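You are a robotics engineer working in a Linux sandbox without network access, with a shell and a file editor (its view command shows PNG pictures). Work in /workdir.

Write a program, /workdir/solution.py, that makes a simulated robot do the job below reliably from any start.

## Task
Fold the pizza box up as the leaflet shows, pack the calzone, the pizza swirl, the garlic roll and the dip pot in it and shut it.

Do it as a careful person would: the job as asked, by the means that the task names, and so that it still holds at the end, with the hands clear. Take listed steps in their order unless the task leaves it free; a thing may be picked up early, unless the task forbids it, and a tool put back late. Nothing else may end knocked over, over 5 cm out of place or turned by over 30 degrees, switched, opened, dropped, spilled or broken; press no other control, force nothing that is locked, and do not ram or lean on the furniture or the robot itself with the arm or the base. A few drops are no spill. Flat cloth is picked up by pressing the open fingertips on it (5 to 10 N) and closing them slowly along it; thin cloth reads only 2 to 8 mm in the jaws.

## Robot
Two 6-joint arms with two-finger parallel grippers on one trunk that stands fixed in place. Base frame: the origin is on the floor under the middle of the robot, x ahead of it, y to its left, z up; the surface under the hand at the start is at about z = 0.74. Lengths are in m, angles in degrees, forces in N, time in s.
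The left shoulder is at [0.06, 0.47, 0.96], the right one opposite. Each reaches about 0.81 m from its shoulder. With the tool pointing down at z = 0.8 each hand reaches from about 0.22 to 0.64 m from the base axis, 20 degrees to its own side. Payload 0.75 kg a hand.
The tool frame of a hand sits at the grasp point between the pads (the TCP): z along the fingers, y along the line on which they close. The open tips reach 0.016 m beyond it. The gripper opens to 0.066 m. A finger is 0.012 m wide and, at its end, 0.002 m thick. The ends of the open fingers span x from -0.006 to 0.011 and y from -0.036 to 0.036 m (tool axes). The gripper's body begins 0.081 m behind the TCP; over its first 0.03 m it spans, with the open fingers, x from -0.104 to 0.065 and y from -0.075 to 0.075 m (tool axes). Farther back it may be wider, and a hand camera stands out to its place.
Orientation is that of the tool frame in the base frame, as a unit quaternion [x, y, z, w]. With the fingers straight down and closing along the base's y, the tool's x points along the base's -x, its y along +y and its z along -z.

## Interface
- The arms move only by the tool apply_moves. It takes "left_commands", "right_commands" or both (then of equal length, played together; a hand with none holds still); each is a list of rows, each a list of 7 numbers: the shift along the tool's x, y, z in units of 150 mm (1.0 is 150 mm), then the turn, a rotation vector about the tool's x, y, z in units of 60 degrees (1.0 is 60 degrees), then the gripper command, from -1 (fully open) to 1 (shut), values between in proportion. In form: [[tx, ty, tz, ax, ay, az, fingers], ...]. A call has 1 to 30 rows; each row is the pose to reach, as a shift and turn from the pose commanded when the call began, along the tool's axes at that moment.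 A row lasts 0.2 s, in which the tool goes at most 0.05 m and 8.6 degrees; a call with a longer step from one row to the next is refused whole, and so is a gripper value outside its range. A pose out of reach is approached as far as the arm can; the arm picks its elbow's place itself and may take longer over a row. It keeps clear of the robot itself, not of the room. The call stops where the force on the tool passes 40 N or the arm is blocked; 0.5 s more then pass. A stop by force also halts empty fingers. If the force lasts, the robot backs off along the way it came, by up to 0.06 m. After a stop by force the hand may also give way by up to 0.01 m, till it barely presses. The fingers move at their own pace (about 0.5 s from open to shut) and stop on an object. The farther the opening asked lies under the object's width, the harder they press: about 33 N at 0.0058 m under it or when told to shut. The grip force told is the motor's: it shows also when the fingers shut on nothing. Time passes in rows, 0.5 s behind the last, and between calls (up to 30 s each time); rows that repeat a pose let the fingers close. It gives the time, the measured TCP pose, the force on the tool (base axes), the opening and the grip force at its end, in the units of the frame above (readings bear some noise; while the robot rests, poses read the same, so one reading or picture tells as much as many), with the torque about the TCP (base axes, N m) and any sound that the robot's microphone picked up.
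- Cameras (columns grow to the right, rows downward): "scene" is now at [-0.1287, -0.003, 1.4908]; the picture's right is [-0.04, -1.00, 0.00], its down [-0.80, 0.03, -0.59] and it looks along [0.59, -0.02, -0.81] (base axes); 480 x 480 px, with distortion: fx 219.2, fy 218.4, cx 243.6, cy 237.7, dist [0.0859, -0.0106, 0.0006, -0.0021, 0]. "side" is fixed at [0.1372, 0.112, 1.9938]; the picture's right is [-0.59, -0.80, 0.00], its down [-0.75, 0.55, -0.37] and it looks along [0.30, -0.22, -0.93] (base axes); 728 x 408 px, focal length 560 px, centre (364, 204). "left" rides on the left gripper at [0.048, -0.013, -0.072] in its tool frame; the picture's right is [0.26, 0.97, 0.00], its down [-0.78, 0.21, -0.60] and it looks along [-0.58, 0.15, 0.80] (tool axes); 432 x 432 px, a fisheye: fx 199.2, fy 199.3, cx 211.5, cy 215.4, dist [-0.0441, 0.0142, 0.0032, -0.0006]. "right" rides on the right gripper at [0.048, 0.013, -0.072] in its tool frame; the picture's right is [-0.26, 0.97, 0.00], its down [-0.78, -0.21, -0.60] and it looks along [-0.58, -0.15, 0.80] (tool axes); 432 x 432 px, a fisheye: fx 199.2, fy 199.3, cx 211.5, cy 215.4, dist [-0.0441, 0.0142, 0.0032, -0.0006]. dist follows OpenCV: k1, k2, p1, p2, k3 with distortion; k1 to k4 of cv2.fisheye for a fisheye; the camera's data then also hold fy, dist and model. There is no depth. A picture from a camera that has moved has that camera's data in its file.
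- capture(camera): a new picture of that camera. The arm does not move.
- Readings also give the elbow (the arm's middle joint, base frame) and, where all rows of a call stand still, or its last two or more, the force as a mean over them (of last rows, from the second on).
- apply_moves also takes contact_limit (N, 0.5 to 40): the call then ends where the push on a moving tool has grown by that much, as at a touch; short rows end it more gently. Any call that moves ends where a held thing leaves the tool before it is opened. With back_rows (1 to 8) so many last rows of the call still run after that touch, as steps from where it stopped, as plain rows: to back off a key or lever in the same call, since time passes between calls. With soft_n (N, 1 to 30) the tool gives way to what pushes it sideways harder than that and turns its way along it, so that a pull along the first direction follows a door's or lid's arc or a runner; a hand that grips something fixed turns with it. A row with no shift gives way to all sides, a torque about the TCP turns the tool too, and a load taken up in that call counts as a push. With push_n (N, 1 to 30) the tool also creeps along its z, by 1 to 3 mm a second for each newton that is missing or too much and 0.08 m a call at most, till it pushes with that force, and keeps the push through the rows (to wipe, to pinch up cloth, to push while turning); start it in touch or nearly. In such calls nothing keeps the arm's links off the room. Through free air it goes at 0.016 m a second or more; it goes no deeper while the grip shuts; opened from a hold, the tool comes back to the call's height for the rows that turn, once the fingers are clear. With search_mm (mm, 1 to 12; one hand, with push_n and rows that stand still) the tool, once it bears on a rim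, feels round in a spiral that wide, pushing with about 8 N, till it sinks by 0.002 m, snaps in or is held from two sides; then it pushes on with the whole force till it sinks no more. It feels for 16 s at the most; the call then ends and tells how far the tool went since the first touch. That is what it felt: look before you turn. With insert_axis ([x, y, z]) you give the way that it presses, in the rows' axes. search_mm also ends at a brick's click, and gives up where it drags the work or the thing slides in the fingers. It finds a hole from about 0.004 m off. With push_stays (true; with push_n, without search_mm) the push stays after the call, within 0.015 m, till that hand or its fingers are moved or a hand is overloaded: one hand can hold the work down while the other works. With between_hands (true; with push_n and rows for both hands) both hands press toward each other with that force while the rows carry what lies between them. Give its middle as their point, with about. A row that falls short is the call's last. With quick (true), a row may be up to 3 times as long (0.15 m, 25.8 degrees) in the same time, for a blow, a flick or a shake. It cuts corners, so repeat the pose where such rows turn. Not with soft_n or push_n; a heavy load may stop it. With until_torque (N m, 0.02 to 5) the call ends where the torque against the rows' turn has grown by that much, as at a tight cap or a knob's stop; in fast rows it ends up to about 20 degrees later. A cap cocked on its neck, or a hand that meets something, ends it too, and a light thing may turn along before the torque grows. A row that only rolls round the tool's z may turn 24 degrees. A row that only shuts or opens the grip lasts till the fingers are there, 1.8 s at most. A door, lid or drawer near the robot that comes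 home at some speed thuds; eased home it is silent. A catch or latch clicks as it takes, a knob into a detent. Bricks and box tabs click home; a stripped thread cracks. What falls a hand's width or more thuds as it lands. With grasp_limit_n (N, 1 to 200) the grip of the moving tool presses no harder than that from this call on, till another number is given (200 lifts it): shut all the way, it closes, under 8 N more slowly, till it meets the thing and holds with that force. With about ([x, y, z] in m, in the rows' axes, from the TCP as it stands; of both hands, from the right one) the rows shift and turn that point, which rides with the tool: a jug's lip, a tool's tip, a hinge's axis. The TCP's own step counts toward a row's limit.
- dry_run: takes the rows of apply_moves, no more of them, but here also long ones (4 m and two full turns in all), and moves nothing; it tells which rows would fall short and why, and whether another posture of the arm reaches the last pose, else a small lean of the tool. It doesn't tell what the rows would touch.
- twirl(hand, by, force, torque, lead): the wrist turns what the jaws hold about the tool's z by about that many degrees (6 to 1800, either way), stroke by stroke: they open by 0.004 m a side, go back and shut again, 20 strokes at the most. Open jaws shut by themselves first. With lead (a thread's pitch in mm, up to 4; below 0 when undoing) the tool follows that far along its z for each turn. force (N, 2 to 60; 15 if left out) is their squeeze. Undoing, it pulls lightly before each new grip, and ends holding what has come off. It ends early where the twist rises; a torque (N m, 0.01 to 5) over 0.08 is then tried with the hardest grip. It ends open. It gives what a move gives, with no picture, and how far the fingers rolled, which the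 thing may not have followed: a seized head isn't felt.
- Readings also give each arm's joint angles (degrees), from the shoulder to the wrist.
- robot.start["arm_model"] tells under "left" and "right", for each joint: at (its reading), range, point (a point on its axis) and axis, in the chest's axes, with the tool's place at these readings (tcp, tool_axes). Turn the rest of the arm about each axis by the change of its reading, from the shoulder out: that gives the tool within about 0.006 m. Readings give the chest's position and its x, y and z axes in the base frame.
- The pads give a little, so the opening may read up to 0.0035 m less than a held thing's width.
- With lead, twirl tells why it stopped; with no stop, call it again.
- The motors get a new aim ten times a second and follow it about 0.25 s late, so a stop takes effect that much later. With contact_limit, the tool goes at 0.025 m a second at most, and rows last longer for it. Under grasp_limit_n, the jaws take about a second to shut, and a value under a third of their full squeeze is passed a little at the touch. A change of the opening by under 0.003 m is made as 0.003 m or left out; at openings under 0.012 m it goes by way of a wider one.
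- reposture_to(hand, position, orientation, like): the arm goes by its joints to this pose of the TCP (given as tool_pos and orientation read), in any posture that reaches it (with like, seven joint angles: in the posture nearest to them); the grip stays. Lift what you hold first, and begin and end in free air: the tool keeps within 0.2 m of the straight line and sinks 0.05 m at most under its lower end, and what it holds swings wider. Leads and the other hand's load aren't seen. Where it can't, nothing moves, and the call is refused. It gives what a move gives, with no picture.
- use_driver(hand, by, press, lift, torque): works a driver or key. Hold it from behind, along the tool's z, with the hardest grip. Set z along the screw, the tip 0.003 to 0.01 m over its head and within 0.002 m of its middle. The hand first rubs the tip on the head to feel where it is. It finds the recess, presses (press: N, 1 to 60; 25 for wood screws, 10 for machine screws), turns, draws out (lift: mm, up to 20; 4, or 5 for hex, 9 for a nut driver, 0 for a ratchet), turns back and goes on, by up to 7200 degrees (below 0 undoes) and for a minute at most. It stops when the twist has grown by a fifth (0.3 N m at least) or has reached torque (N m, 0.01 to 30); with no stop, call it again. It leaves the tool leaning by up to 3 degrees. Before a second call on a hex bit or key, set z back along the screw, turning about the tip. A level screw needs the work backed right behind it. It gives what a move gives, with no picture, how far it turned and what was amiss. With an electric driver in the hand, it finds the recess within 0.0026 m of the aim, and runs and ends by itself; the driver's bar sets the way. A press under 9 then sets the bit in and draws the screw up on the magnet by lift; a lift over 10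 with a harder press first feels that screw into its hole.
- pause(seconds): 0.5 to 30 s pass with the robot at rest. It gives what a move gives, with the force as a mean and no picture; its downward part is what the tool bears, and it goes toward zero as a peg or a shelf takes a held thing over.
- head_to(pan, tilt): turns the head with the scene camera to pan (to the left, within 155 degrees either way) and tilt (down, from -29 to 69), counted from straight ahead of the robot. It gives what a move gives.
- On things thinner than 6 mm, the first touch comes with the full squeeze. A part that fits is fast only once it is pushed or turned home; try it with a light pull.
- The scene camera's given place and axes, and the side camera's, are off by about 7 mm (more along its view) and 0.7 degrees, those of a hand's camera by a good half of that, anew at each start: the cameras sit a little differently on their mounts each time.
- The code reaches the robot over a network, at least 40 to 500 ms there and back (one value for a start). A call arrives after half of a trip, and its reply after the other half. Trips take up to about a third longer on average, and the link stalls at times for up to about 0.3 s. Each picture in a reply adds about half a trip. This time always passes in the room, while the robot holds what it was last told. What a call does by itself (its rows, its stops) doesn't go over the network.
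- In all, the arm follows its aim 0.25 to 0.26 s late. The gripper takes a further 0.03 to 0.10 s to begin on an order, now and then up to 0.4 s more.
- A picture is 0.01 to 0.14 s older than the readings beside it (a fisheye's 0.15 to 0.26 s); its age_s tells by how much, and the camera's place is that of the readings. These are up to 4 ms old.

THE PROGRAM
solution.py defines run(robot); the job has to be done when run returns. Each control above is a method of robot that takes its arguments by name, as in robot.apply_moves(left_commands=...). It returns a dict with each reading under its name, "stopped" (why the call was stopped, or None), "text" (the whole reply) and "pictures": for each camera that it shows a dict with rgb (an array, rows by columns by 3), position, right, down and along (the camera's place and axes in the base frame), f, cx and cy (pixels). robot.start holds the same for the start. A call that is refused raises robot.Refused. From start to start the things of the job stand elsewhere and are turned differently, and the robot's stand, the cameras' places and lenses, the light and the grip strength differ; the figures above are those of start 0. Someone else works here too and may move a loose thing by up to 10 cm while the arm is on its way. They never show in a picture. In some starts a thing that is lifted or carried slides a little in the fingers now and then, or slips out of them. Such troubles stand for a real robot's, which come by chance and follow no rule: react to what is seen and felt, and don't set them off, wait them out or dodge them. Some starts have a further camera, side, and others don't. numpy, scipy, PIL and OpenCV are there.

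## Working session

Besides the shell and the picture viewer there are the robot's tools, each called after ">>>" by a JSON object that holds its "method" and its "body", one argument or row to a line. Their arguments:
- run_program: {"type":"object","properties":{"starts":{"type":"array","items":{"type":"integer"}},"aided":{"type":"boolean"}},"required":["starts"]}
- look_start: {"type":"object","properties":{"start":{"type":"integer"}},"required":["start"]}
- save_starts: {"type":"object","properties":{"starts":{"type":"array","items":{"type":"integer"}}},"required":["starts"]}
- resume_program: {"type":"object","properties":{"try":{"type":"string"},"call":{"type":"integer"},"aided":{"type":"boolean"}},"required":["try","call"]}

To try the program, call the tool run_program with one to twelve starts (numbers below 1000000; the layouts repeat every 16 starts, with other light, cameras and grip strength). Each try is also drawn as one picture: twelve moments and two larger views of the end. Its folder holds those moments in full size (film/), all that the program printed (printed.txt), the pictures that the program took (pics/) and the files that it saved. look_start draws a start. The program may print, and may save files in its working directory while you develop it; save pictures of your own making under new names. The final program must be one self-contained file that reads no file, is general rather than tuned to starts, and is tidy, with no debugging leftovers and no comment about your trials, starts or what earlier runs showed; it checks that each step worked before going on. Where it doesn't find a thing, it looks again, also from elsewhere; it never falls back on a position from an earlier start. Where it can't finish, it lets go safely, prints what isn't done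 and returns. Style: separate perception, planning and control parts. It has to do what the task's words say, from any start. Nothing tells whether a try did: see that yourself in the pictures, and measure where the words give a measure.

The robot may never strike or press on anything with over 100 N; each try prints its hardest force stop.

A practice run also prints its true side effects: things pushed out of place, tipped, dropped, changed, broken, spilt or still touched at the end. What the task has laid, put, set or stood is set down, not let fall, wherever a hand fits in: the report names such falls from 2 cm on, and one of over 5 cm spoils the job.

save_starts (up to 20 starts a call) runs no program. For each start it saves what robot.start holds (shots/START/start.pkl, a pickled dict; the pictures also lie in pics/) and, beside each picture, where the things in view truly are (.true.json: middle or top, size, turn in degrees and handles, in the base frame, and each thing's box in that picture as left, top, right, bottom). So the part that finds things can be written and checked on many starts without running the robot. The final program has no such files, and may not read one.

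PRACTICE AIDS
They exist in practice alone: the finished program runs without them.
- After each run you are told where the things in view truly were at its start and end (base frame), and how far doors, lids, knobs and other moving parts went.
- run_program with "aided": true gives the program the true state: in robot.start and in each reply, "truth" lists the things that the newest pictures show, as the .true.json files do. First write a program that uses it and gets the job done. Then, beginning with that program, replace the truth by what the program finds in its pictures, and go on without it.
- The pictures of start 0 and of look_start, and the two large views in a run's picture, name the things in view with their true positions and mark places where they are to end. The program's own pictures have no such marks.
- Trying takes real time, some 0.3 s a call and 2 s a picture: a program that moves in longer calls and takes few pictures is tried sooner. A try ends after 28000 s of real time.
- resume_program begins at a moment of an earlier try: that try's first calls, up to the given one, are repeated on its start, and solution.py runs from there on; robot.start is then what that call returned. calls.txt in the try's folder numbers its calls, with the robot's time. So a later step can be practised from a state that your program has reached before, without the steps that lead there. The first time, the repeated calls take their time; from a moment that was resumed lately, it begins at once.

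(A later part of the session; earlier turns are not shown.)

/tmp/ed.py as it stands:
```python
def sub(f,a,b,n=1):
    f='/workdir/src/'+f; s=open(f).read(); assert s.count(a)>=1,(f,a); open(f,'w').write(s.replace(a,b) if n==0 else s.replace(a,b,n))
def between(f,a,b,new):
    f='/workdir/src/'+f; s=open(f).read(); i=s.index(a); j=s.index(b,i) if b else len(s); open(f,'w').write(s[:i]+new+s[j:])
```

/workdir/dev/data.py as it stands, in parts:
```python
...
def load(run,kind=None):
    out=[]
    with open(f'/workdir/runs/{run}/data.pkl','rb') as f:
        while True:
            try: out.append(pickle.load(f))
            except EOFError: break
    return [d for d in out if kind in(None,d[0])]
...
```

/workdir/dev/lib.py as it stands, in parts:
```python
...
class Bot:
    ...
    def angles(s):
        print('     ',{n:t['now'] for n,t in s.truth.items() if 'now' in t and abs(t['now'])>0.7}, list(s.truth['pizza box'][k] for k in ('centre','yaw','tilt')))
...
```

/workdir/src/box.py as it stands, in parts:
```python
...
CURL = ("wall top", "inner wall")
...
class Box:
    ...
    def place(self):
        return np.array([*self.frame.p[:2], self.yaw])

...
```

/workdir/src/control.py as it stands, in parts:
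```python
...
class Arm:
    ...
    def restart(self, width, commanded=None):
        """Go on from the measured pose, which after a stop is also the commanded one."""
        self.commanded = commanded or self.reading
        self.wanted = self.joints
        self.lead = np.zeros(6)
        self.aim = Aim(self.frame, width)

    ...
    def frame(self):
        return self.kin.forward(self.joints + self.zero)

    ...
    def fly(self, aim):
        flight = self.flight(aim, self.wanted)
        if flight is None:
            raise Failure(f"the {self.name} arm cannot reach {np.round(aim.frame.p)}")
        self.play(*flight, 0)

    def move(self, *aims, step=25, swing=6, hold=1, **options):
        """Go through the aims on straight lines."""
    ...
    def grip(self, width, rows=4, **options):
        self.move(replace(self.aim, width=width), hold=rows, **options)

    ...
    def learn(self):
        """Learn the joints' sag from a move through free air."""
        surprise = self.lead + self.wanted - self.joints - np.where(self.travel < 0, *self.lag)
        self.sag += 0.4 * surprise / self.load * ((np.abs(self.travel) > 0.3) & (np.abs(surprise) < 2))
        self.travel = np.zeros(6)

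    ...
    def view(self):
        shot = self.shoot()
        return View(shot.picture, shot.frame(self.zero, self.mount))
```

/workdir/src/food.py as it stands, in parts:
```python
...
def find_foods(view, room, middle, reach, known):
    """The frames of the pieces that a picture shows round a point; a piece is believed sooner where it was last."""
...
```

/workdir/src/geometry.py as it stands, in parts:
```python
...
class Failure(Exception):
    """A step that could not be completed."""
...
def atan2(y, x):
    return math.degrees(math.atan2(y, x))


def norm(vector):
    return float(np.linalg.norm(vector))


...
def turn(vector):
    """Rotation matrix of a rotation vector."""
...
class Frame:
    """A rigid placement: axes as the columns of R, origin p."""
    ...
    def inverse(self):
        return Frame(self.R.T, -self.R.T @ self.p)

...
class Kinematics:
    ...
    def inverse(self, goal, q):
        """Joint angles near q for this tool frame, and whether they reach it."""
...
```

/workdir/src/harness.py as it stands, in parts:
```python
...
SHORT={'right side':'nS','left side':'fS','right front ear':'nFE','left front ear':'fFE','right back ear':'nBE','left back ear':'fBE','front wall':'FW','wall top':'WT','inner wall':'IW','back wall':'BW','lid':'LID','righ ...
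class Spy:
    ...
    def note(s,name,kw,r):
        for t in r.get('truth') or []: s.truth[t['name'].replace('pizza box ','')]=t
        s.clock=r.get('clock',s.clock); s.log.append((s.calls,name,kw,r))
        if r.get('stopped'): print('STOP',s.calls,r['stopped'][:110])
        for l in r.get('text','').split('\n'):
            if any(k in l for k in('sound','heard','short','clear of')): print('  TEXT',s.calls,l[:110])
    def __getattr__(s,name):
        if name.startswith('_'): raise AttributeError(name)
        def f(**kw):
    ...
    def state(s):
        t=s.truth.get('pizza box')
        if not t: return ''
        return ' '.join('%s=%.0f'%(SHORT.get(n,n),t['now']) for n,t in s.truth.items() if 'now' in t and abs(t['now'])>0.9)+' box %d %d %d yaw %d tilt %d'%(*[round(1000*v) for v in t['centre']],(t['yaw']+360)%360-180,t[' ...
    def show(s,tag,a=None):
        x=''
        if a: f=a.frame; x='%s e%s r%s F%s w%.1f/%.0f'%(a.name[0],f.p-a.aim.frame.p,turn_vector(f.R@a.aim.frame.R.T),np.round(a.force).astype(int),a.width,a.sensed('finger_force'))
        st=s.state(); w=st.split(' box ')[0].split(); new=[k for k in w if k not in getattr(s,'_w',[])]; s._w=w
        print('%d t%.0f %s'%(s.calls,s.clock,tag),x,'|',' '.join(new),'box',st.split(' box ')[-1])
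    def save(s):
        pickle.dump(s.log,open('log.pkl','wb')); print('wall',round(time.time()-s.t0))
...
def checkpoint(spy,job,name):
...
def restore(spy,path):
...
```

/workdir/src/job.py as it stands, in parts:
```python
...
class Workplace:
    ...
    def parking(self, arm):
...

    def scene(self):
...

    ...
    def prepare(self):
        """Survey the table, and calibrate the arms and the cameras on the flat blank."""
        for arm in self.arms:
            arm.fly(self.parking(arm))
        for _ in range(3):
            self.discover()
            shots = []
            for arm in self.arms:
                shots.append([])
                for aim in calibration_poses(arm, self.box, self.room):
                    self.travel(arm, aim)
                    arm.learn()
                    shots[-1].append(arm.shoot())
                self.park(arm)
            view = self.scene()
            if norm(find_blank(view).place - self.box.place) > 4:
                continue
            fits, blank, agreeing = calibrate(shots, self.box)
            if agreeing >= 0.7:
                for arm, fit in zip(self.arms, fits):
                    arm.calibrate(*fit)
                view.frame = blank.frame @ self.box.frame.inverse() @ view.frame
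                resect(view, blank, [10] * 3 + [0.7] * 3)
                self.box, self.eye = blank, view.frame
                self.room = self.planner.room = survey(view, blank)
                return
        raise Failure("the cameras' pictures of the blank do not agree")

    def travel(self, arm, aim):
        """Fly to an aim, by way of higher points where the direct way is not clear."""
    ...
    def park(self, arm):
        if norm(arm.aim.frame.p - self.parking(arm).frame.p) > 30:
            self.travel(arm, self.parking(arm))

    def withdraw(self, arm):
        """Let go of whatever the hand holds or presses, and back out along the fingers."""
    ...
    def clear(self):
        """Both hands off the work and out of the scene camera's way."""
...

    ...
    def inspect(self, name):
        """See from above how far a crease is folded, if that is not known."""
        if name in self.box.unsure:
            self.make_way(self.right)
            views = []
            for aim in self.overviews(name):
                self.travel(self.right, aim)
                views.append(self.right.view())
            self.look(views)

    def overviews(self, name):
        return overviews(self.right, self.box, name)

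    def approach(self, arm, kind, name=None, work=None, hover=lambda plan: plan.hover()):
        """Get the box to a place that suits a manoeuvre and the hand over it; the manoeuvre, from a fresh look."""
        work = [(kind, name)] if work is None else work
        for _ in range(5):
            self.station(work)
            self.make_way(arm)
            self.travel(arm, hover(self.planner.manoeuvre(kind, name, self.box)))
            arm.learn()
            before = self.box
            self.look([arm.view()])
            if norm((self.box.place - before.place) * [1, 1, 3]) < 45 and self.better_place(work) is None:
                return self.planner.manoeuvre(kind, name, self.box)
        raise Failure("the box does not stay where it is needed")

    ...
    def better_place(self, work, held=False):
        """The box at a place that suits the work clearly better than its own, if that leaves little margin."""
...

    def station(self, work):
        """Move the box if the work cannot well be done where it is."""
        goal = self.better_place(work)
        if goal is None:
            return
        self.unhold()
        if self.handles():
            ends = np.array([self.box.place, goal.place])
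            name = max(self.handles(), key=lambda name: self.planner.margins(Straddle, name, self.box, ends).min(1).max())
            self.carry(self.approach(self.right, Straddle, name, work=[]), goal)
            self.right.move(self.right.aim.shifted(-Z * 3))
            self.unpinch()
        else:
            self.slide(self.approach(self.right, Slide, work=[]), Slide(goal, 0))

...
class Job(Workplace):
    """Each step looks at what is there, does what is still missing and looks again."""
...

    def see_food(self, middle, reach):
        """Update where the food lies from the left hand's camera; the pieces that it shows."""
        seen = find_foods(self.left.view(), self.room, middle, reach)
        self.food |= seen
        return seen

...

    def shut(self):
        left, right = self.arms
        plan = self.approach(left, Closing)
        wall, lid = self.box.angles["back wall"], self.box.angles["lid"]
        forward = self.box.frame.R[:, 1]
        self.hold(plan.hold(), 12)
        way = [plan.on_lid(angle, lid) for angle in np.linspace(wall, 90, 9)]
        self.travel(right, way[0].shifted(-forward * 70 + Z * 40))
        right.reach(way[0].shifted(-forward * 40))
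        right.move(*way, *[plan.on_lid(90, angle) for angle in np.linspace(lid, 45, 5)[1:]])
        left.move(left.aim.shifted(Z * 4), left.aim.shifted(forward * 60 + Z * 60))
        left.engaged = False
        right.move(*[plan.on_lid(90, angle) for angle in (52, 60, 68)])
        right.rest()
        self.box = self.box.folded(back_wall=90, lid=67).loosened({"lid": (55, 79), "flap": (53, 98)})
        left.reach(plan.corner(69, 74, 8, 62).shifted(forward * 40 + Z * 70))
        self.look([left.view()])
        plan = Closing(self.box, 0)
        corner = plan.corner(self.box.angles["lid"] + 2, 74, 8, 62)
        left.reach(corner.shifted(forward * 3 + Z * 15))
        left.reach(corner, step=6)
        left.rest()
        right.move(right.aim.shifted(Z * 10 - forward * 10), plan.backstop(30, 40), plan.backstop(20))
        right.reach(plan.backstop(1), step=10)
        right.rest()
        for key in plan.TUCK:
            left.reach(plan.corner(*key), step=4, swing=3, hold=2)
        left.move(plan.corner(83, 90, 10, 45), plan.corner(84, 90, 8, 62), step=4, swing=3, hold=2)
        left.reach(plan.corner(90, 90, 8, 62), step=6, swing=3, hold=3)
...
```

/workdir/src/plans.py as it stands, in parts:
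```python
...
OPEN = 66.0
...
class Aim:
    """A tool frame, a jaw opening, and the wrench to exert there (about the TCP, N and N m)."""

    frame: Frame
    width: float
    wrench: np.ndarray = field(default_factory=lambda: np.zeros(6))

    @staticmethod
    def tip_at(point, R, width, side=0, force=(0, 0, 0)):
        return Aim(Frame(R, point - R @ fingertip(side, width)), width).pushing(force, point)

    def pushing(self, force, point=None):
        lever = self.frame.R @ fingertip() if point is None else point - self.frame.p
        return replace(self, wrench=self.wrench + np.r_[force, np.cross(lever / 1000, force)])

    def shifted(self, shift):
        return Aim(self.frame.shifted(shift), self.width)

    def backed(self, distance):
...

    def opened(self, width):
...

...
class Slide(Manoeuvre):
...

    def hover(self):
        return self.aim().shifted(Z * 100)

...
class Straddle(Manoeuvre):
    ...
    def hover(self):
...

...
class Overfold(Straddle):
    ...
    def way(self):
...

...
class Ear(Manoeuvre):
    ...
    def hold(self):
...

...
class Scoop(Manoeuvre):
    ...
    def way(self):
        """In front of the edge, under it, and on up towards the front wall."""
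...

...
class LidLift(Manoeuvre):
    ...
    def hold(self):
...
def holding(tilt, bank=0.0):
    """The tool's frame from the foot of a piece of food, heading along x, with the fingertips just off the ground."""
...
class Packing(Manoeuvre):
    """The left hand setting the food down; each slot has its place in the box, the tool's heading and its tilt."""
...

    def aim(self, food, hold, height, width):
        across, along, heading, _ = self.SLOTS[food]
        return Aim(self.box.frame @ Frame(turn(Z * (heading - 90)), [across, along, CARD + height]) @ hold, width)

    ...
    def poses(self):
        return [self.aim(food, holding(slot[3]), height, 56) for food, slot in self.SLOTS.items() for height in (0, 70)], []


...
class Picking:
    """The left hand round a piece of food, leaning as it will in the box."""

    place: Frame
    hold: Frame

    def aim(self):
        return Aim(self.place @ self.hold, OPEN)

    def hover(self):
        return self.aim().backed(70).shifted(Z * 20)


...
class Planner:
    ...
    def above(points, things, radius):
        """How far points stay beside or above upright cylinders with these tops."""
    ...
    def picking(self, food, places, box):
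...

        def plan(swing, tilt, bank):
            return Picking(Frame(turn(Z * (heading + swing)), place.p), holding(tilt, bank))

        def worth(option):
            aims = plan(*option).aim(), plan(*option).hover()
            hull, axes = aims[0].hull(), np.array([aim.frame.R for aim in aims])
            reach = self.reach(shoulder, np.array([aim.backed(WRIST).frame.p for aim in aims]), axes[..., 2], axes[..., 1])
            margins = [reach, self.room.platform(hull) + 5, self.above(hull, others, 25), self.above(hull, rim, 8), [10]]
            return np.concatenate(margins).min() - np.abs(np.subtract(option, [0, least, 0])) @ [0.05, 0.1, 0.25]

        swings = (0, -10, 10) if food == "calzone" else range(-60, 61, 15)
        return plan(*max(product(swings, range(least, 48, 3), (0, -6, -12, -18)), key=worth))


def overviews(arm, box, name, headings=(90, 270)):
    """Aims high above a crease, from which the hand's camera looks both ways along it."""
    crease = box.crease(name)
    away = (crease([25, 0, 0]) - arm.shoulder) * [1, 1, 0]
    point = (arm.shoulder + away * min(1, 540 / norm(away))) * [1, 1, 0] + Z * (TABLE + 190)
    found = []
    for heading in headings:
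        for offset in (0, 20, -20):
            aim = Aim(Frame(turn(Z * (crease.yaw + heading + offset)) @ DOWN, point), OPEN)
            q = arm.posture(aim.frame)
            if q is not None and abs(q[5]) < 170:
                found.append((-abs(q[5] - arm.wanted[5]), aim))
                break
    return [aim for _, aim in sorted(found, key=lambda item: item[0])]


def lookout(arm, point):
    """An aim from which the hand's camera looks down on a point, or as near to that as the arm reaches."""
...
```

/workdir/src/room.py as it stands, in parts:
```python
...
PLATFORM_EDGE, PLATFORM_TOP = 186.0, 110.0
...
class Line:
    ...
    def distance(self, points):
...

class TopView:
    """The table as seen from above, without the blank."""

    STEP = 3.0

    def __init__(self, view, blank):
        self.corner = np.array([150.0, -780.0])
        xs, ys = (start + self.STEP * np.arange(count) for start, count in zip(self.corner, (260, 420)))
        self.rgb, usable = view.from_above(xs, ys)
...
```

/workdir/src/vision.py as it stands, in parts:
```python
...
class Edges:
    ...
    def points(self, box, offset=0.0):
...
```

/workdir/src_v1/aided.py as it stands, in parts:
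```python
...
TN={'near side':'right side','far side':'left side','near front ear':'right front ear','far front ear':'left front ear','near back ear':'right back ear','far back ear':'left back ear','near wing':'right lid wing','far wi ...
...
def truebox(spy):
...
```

```bash
cd /workdir; python - <<'E'
import sys; sys.path.insert(0,'/tmp')
from ed import *
between('room.py','    @staticmethod\n    def platform','class TopView','''    def surroundings(self, points):
        """How far points stay from the robot's platform, which overhangs the table, and from what lies behind the board."""
        height = points[..., 2] - TABLE
        return np.minimum(np.maximum(points[..., 0] - PLATFORM_EDGE + 100 * (height < 15), height - PLATFORM_TOP),
                          np.maximum(self.board.distance(points) + 140, height - 66))

    def clearance(self, points):
        """How far points stay from the surroundings, the leaflet and the board with the food."""
        height = points[..., 2] - TABLE
        return np.minimum.reduce([self.surroundings(points), np.maximum(self.board.distance(points), height - 36),
                                  np.maximum(self.leaflet.distance(points) + 0.28 * height, height - 275)])


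''')
between('plans.py','    def aim(self, food, hold','    def hover(self):\n        return Aim.tip_at(self.box.frame([0, 70','''    def slot(self, food):
        across, along, heading, _ = self.SLOTS[food]
        return self.box.frame @ Frame(turn(Z * (heading - 90)), [across, along, CARD])

    def aim(self, food, hold):
        """A hand that leans far is righted a little, to keep its camera above the other pieces."""
        excess = max(0, atan2(hold.R[0, 2], -hold.R[2, 2]) - 35)
        return Aim(self.slot(food) @ Frame(turn(Y * excess), Z * (1 + 20 * sin(excess))) @ hold, 0)

''')
sub('plans.py','''        return [self.aim(food, holding(slot[3]), height, 56) for food, slot in self.SLOTS.items() for height in (0, 70)], []''',
'''        aims = [self.aim(food, holding(slot[3])).opened(56) for food, slot in self.SLOTS.items()]
        return aims + [aim.shifted(Z * 70) for aim in aims], []''')
sub('plans.py','''    hold: Frame

''','''    hold: Frame
    margin: float = 0.0

''')
between('plans.py','        def plan(swing','def overviews','''        def plan(swing, tilt, bank):
            picking = Picking(Frame(turn(Z * (heading + swing)), place.p), holding(tilt, bank))
            aims = picking.aim(), picking.hover()
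            hull, axes = aims[0].hull(), np.array([aim.frame.R for aim in aims])
            reach = self.reach(shoulder, np.array([aim.backed(WRIST).frame.p for aim in aims]), axes[..., 2], axes[..., 1])
            margins = [reach, self.room.surroundings(hull) + 5, self.above(hull, others, 25), self.above(hull, rim, 8), [10]]
            return replace(picking, margin=np.concatenate(margins).min() - 0.05 * abs(swing) - 0.1 * (tilt - least) + 0.25 * bank)

        swings = (0, -10, 10) if food == "calzone" else range(-60, 61, 15)
        options = product(swings, range(least, 48, 3), (0, -6, -12, -18))
        return max((plan(*option) for option in options), key=lambda picking: picking.margin)


''')
between('job.py','    def see_food(','    def shut(self)','''    def see_food(self, view, middle, reach):
        """Update where the food lies; the pieces that the view shows."""
        seen = find_foods(view, self.room, middle, reach, self.food)
        self.food |= seen
        return seen

    def seek(self, food):
        """Look for a piece of food from above the board, the box and the table round them."""
        board, box = self.room.board_frame, self.box.frame
        for point in (board([-60, 0, 0]), board([70, 0, 0]), (board.p + box.p) / 2, box([0, 40, 0]),
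                      board([-150, 0, 0]), board([170, 0, 0]), board([0, 90, 0]), board([100, -130, 0])):
            self.travel(self.left, lookout(self.left, point))
            if food in self.see_food(self.left.view(), point, 190):
                return
        raise Failure(f"the {food} is not in sight")

    def in_box(self, food):
        return np.abs(self.box.frame.inverse()(self.food[food].p)[:2]).max() < 80

    def go_over(self, food):
        """Bring the left hand over a piece of food that is seen to stay where it is; the way to take it."""
        for _ in range(6):
            if food not in self.food:
                self.seek(food)
            before = self.food[food]
            self.travel(self.left, self.planner.picking(food, self.food, self.box).hover())
            self.left.learn()
            if food not in self.see_food(self.left.view(), before.p, 130):
                self.seek(food)
            if norm(self.food[food].p - before.p) < 15:
                plan = self.planner.picking(food, self.food, self.box)
                self.travel(self.left, plan.hover())
                return plan
        raise Failure(f"the {food} does not stay where it is seen")

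    def carry_food(self, plan, goal):
        """Take a piece of food to a goal, or else put it back; whether it was in the fingers all the way."""
        arm = self.left
        arm.reach(plan.aim().backed(35))
        arm.reach(plan.aim(), step=12)
        arm.grip(0, 9, grasp_limit_n=4)
        if not self.loaded():
            return self.release()
        try:
            arm.move(plan.aim().shifted(Z * (TABLE + 67 - plan.place.p[2])).opened(0), step=15)
            return self.set_down(goal)
        except Failure:
            self.set_down(plan.aim())
            raise

    def loaded(self):
        return self.left.width > 25

    def set_down(self, goal):
        arm = self.left
        if self.loaded():
            self.travel(arm, goal.shifted(Z * 63).opened(0))
        if self.loaded():
            arm.reach(goal.shifted(Z * 11).opened(0), step=15)
            arm.reach(goal.opened(0), step=6)
        return self.release()

    def release(self):
        """Open the left hand a little and raise it; whether it held anything."""
        arm, held = self.left, self.loaded()
        arm.grip(min(arm.width + 11, OPEN) if held else 50)
        arm.move(arm.aim.shifted(Z * 25), arm.aim.shifted(Z * 80), step=15)
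        return held

    def pack(self, food):
        """Bring a piece of food to its slot; one that lies off its slot in the box is moved if the fingers fit round it."""
        for attempt in range(6):
            slots = self.approach(self.left, Packing, work=[(Packing, None), (Closing, None)])
            self.see_food(self.left.view(), self.box.frame.p, 110)
            if food not in self.food:
                self.seek(food)
            if self.in_box(food) and (attempt > 3 or norm(self.food[food].p - slots.slot(food).p) < 22
                                      or self.planner.picking(food, self.food, self.box).margin < 0):
                return
            plan = self.go_over(food)
            del self.food[food]
            if self.carry_food(plan, slots.aim(food, plan.hold)):
                self.food[food] = slots.slot(food)
        raise Failure(f"the {food} does not get into the box")

''')
sub('job.py','''            for aim in self.overviews(name):''','''            for aim in overviews(self.right, self.box, name):''')
between('job.py','    def overviews(self','    def approach(','')
sub('plans.py','def overviews(arm, box, name, headings=(90, 270)):','def overviews(arm, box, name):')
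sub('plans.py','for heading in headings:','for heading in (90, 270):')
sub('job.py','''            self.travel(arm, self.parking(arm))

''','''            self.travel(arm, self.parking(arm)) if self.planner else arm.fly(self.parking(arm))

''')
E
grep -n "def park" -A4 src/job.py; grep -n "platform" src/*.py
```

```text
17:    def parking(self, arm):
18-        return Aim.tip_at(np.array([330, 490 * np.sign(arm.shoulder[1]), TABLE + 280]), DOWN, OPEN)
19-
20-    def scene(self):
21-        picture = self.robot.capture(camera="scene")["pictures"]["scene"]
--
89:    def park(self, arm):
90-        if norm(arm.aim.frame.p - self.parking(arm).frame.p) > 30:
91-            self.travel(arm, self.parking(arm)) if self.planner else arm.fly(self.parking(arm))
92-
93-    def withdraw(self, arm):
src/plans.py:484:        """The way to take a piece of food that is in reach and clear of the platform, the box and the other pieces."""
src/room.py:40:        """How far points stay from the robot's platform, which overhangs the table, and from what lies behind the board."""
```

```bash
cd /workdir; cat > /tmp/s.py <<'E'
import pickle,glob,numpy as np
for f in sorted(glob.glob('/workdir/runs/0*/log.pkl')):
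    try: log=pickle.load(open(f,'rb'))
    except Exception: continue
    last={}
    for e in log:
        try: c,n,k,r=e
        except Exception: break
        for t in r.get('truth') or []:
            if t['name'] in('pizza box','calzone','pizza swirl','garlic roll','dip pot','cooling board'):
                p=np.array(t['centre'])
                if t['name'] in last and 0.025<np.linalg.norm(p-last[t['name']][0]):
                    hands=min(np.linalg.norm(np.array(r[h+'_tool_pos'])-q) for h in('left','right') for q in(p,last[t['name']][0])) if 'left_tool_pos' in r else 9
                    if hands>(0.3 if t['name']=='pizza box' else 0.1) and c-last[t['name']][1]<4: print(f.split('/')[-2],c,t['name'],last[t['name']][0],p,round(hands,2))
                last[t['name']]=p,c
E
python /tmp/s.py | head -20; grep -l -i "moved\b.*someone\|someone" runs/*/*.txt | head
```

```text
043_start9 719 pizza box [ 0.428 -0.135  0.742] [ 0.345 -0.111  0.742] 0.32
044_start9 719 pizza box [ 0.427 -0.139  0.742] [ 0.389 -0.115  0.742] 0.33
046_start9 832 calzone [0.348 0.122 0.762] [0.351 0.147 0.762] 0.12
046_start9 833 calzone [0.351 0.147 0.762] [0.356 0.174 0.762] 0.12
059_start0 1174 calzone [ 0.383 -0.048  0.755] [ 0.402 -0.076  0.755] 0.13
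059_start0 1174 dip pot [ 0.379 -0.126  0.755] [ 0.398 -0.154  0.756] 0.12
065_start32 79 calzone [0.406 0.088 0.762] [0.407 0.122 0.762] 0.23
065_start32 79 pizza swirl [0.486 0.088 0.76 ] [0.486 0.114 0.76 ] 0.25
065_start42 79 calzone [0.264 0.057 0.762] [0.26  0.088 0.762] 0.23
065_start42 79 pizza swirl [0.344 0.053 0.76 ] [0.34  0.085 0.76 ] 0.22
065_start42 79 garlic roll [0.424 0.05  0.762] [0.419 0.082 0.762] 0.24
065_start42 79 dip pot [0.501 0.046 0.762] [0.497 0.079 0.762] 0.28
```

```bash
cd /workdir; python - <<'E'
import sys; sys.path.insert(0,'/tmp')
from ed import *
sub('job.py','''        if norm(arm.aim.frame.p - self.parking(arm).frame.p) > 30:
            self.travel(arm, self.parking(arm)) if self.planner else arm.fly(self.parking(arm))
''','''        if self.planner is None:
            arm.fly(self.parking(arm))
        elif norm(arm.aim.frame.p - self.parking(arm).frame.p) > 30:
            self.travel(arm, self.parking(arm))
''')
sub('job.py','''        for arm in self.arms:
            arm.fly(self.parking(arm))
        for _ in range(3):''','''        for arm in self.arms:
            self.park(arm)
        for _ in range(3):''')
sub('job.py','''        for arm in self.arms:
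            self.park(arm)

    def look(''','''        for arm in self.arms:
            with suppress(Failure):
                self.park(arm)

    def look(''')
sub('job.py','''        self.look([left.view()])

    def steps(self):''','''        self.look([left.view()])
        if self.box.angles["lid"] < 85:
            raise Failure("the lid does not stay shut")

    def steps(self):''')
s=open('/workdir/src/job.py').read()
s+='''
    def attempt(self, step, tries=4):
        """Do a step, clearing the hands and starting it again where it fails; the last trouble, or None."""
        for _ in range(tries):
            try:
                return step()
            except (Failure, self.robot.Refused) as error:
                trouble = error
            self.clear()
        return trouble


def run(robot):
    job = Job(robot)
    steps = list(job.steps())
    for number, (_, step) in enumerate(steps):
        trouble = job.attempt(step)
        if trouble:
            print(f"Stopped because {trouble}. Not done: {', '.join(label for label, _ in steps[number:])}.")
            return
    job.clear()
    print("The box is folded, packed and shut.")
'''
open('/workdir/src/job.py','w').write(s)
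E
cat > src/devjob.py <<'E'
from job import *
from aided import *
import traceback
class Dev(Job):
    def note(self,*a):
        with open('detail.txt','a') as f: print('%d t%.0f'%(self.robot.calls,self.robot.clock),*a,file=f)
    def keep(self,kind,*data):
        with open('data.pkl','ab') as f: pickle.dump((kind,self.robot.calls,*data),f)
    def look(self,views):
        t=truebox(self.robot); cr=[n for k in self.box.unsure for n in(CURL if k=='curl' else[k])]; before=self.box
        self.keep('look',[(v.picture,v.frame) for v in views],self.box,t)
        super().look(views)
        e=self.box.place-t.place; e[2]=(e[2]+180)%360-180
        bad=norm(e*[1,1,3])>14 or any(abs(self.box.angles[n]-t.angles[n])>14 for n in cr)
        self.note('look',len(views),'at',t.place,'moved',t.place-before.place,'err',e,*['%s %.0f(%+.0f)'%(SHORT[TN.get(n,n)],t.angles[n],self.box.angles[n]-t.angles[n]) for n in cr],'BAD'*bad)
    def see_food(self,view,middle,reach):
        T={n:self.robot.truth[n] for n in FOODS if n in self.robot.truth}
        P={n:Frame(turn(Z*t['yaw']),[1000*t['centre'][0],1000*t['centre'][1],1000*t['foot_top_z'][0]]) for n,t in T.items()}
        self.keep('foods',view.picture,view.frame,middle,reach,self.room,self.box,P,T)
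        seen=super().see_food(view,middle,reach)
        self.note('foods',*['%s %s e%.0f'%(n[:3],p.p.round(),norm(p.p-P[n].p) if n in P else -1) for n,p in seen.items()]); return seen
    def carry_food(self,plan,goal):
        r=super().carry_food(plan,goal)
        if not r: print('LOST',self.robot.calls)
        return r
    def station(self,work):
        g=self.better_place(work)
        if g is not None: self.note('station',work[0][0].__name__,self.box.place,'->',g.place)
        super().station(work)
def drive(robot,resume=None,until=99,cls=Dev,fresh=False,step=None,tries=3):
    spy=Spy(robot)
    if resume: job,first=restore(spy,'/workdir/runs/'+resume); job.__class__=cls
    else: job,first=cls(spy),0
    if fresh:
        spy.calls=fresh
        for a in job.arms: a.reply=robot.start; a.restart(a.width)
        job.box=truebox(spy)
    job.food=getattr(job,'food',{})
    for a in job.arms: a.adrift=getattr(a,'adrift',False)
    if step is not None: first=step
    try:
        for k,(label,step) in enumerate(job.steps()):
            if k<first: continue
            if k>=until: break
            for attempt in range(tries):
                try: step(); break
                except Failure as e:
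                    where=[f.name for f in traceback.extract_tb(e.__traceback__)][1:4]
                    job.note('FAIL',label,e,where,spy.state()); print('FAIL',label,spy.calls,str(e)[:70],where[-1])
                    job.clear()
                    if attempt==tries-1: return
            job.note(spy.state()); job.note('done',label); checkpoint(spy,(job,k+1),str(k+1))
            if k==0 and not resume: job.keep('room',job.room,job.box,job.eye,job.scene().picture); checkpoint(spy,(job,k+1),str(k+1))
        else: job.clear()
    except Exception: print(traceback.format_exc()[-900:])
    finally:
        spy._w=[]; spy.show('END '+label)
        spy.log=[(c,n,k,{a:b for a,b in r.items() if a not in('pictures','arm_model')}) for c,n,k,r in spy.log]; spy.save()
E
python - <<'E'
s=open('/workdir/src/harness.py').read()
s=s.replace("""        if r.get('stopped'): print('STOP',s.calls,r['stopped'][:110])
        for l in r.get('text','').split('\\n'):
            if any(k in l for k in('sound','heard','short','clear of')): print('  TEXT',s.calls,l[:110])
""","""        L=['STOP '+r['stopped'][:110]] if r.get('stopped') else []
        L+=['TEXT '+l[:110] for l in r.get('text','').split('\\n') if any(k in l for k in('sound','heard','short','clear of'))]
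        for l in L: print(s.calls,l,file=open('detail.txt','a'))
""")
open('/workdir/src/harness.py','w').write(s)
s=open('/tmp/mock.py').read()
a=s.index('    def see_food'); b=s.index('    def station')
s=s[:a]+'''    def see_food(s,view,middle,reach):
        P={f:(Packing(s.box,0).slot(f) if f in s.done else s.room.board_frame@Frame(turn(Z*(-84)),[-120+80*k,0,0])) for k,f in enumerate(FOODS)}
        seen={f:p for f,p in P.items() if norm((p.p-middle)[:2])<reach}; s.food|=seen; return seen
    def carry_food(s,plan,goal):
        s.robot.full=True; r=super().carry_food(plan,goal); s.robot.full=False; s.done.add(list(FOODS)[len(s.done)]); return r
'''+s[b:]
open('/tmp/mock.py','w').write(s)
E
(python /tmp/mock.py 0 1 2 3 4 5 6 7 > /tmp/a.txt 2>&1 &  python /tmp/mock.py 8 9 10 11 12 13 14 15 > /tmp/b.txt 2>&1; wait); cat /tmp/a.txt /tmp/b.txt
cat > solution.py <<'E'
import sys; sys.path.insert(0,'/workdir/src')
from devjob import *
def run(robot): drive(robot)
E
```

```text
0 calls 813 sim 1810 looks 94 moves Le Ea Ea Le Li Pa Cl  cpu 14
1 calls 798 sim 1758 looks 93 moves Le Ea Le Le Li Pa  cpu 10
2 calls 806 sim 1769 looks 93 moves Ea Ea Le Le Li Pa  cpu 11
3 calls 815 sim 1787 looks 94 moves Le Ea Ea Ha Le Li Pa  cpu 13
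4 calls 827 sim 1807 looks 95 moves Le Ea Ea Ha Le Le Li Pa  cpu 11
5 calls 790 sim 1746 looks 92 moves Ea Le Le Li Pa  cpu 10
6 calls 804 sim 1765 looks 93 moves Ea Ea Ha Le Li Pa  cpu 11
7 calls 788 sim 1739 looks 92 moves Ea Le Le Li Pa  cpu 11
8 calls 813 sim 1799 looks 94 moves Le Ea Ea Ha Le Li Pa  cpu 13
9 calls 802 sim 1767 looks 93 moves Ea Ea Le Le Li Pa  cpu 10
10 calls 846 sim 1863 looks 97 moves Le Le Ea Ea Ha Le Le Li Pa Cl  cpu 18
11 calls 801 sim 1782 looks 94 moves Le Le Ea Ea Ha Le Pa  cpu 11
12 calls 792 sim 1740 looks 92 moves Ea Ea Ha Le Pa  cpu 13
13 calls 828 sim 1818 looks 95 moves Le Ea Ea Ha Le Le Li Pa  cpu 14
14 calls 833 sim 1818 looks 95 moves Ea Ea Ha Se Le Le Li Pa  cpu 11
15 calls 844 sim 1842 looks 96 moves Le Ea Ea Ha Ha Le Le Li Pa  cpu 18
```

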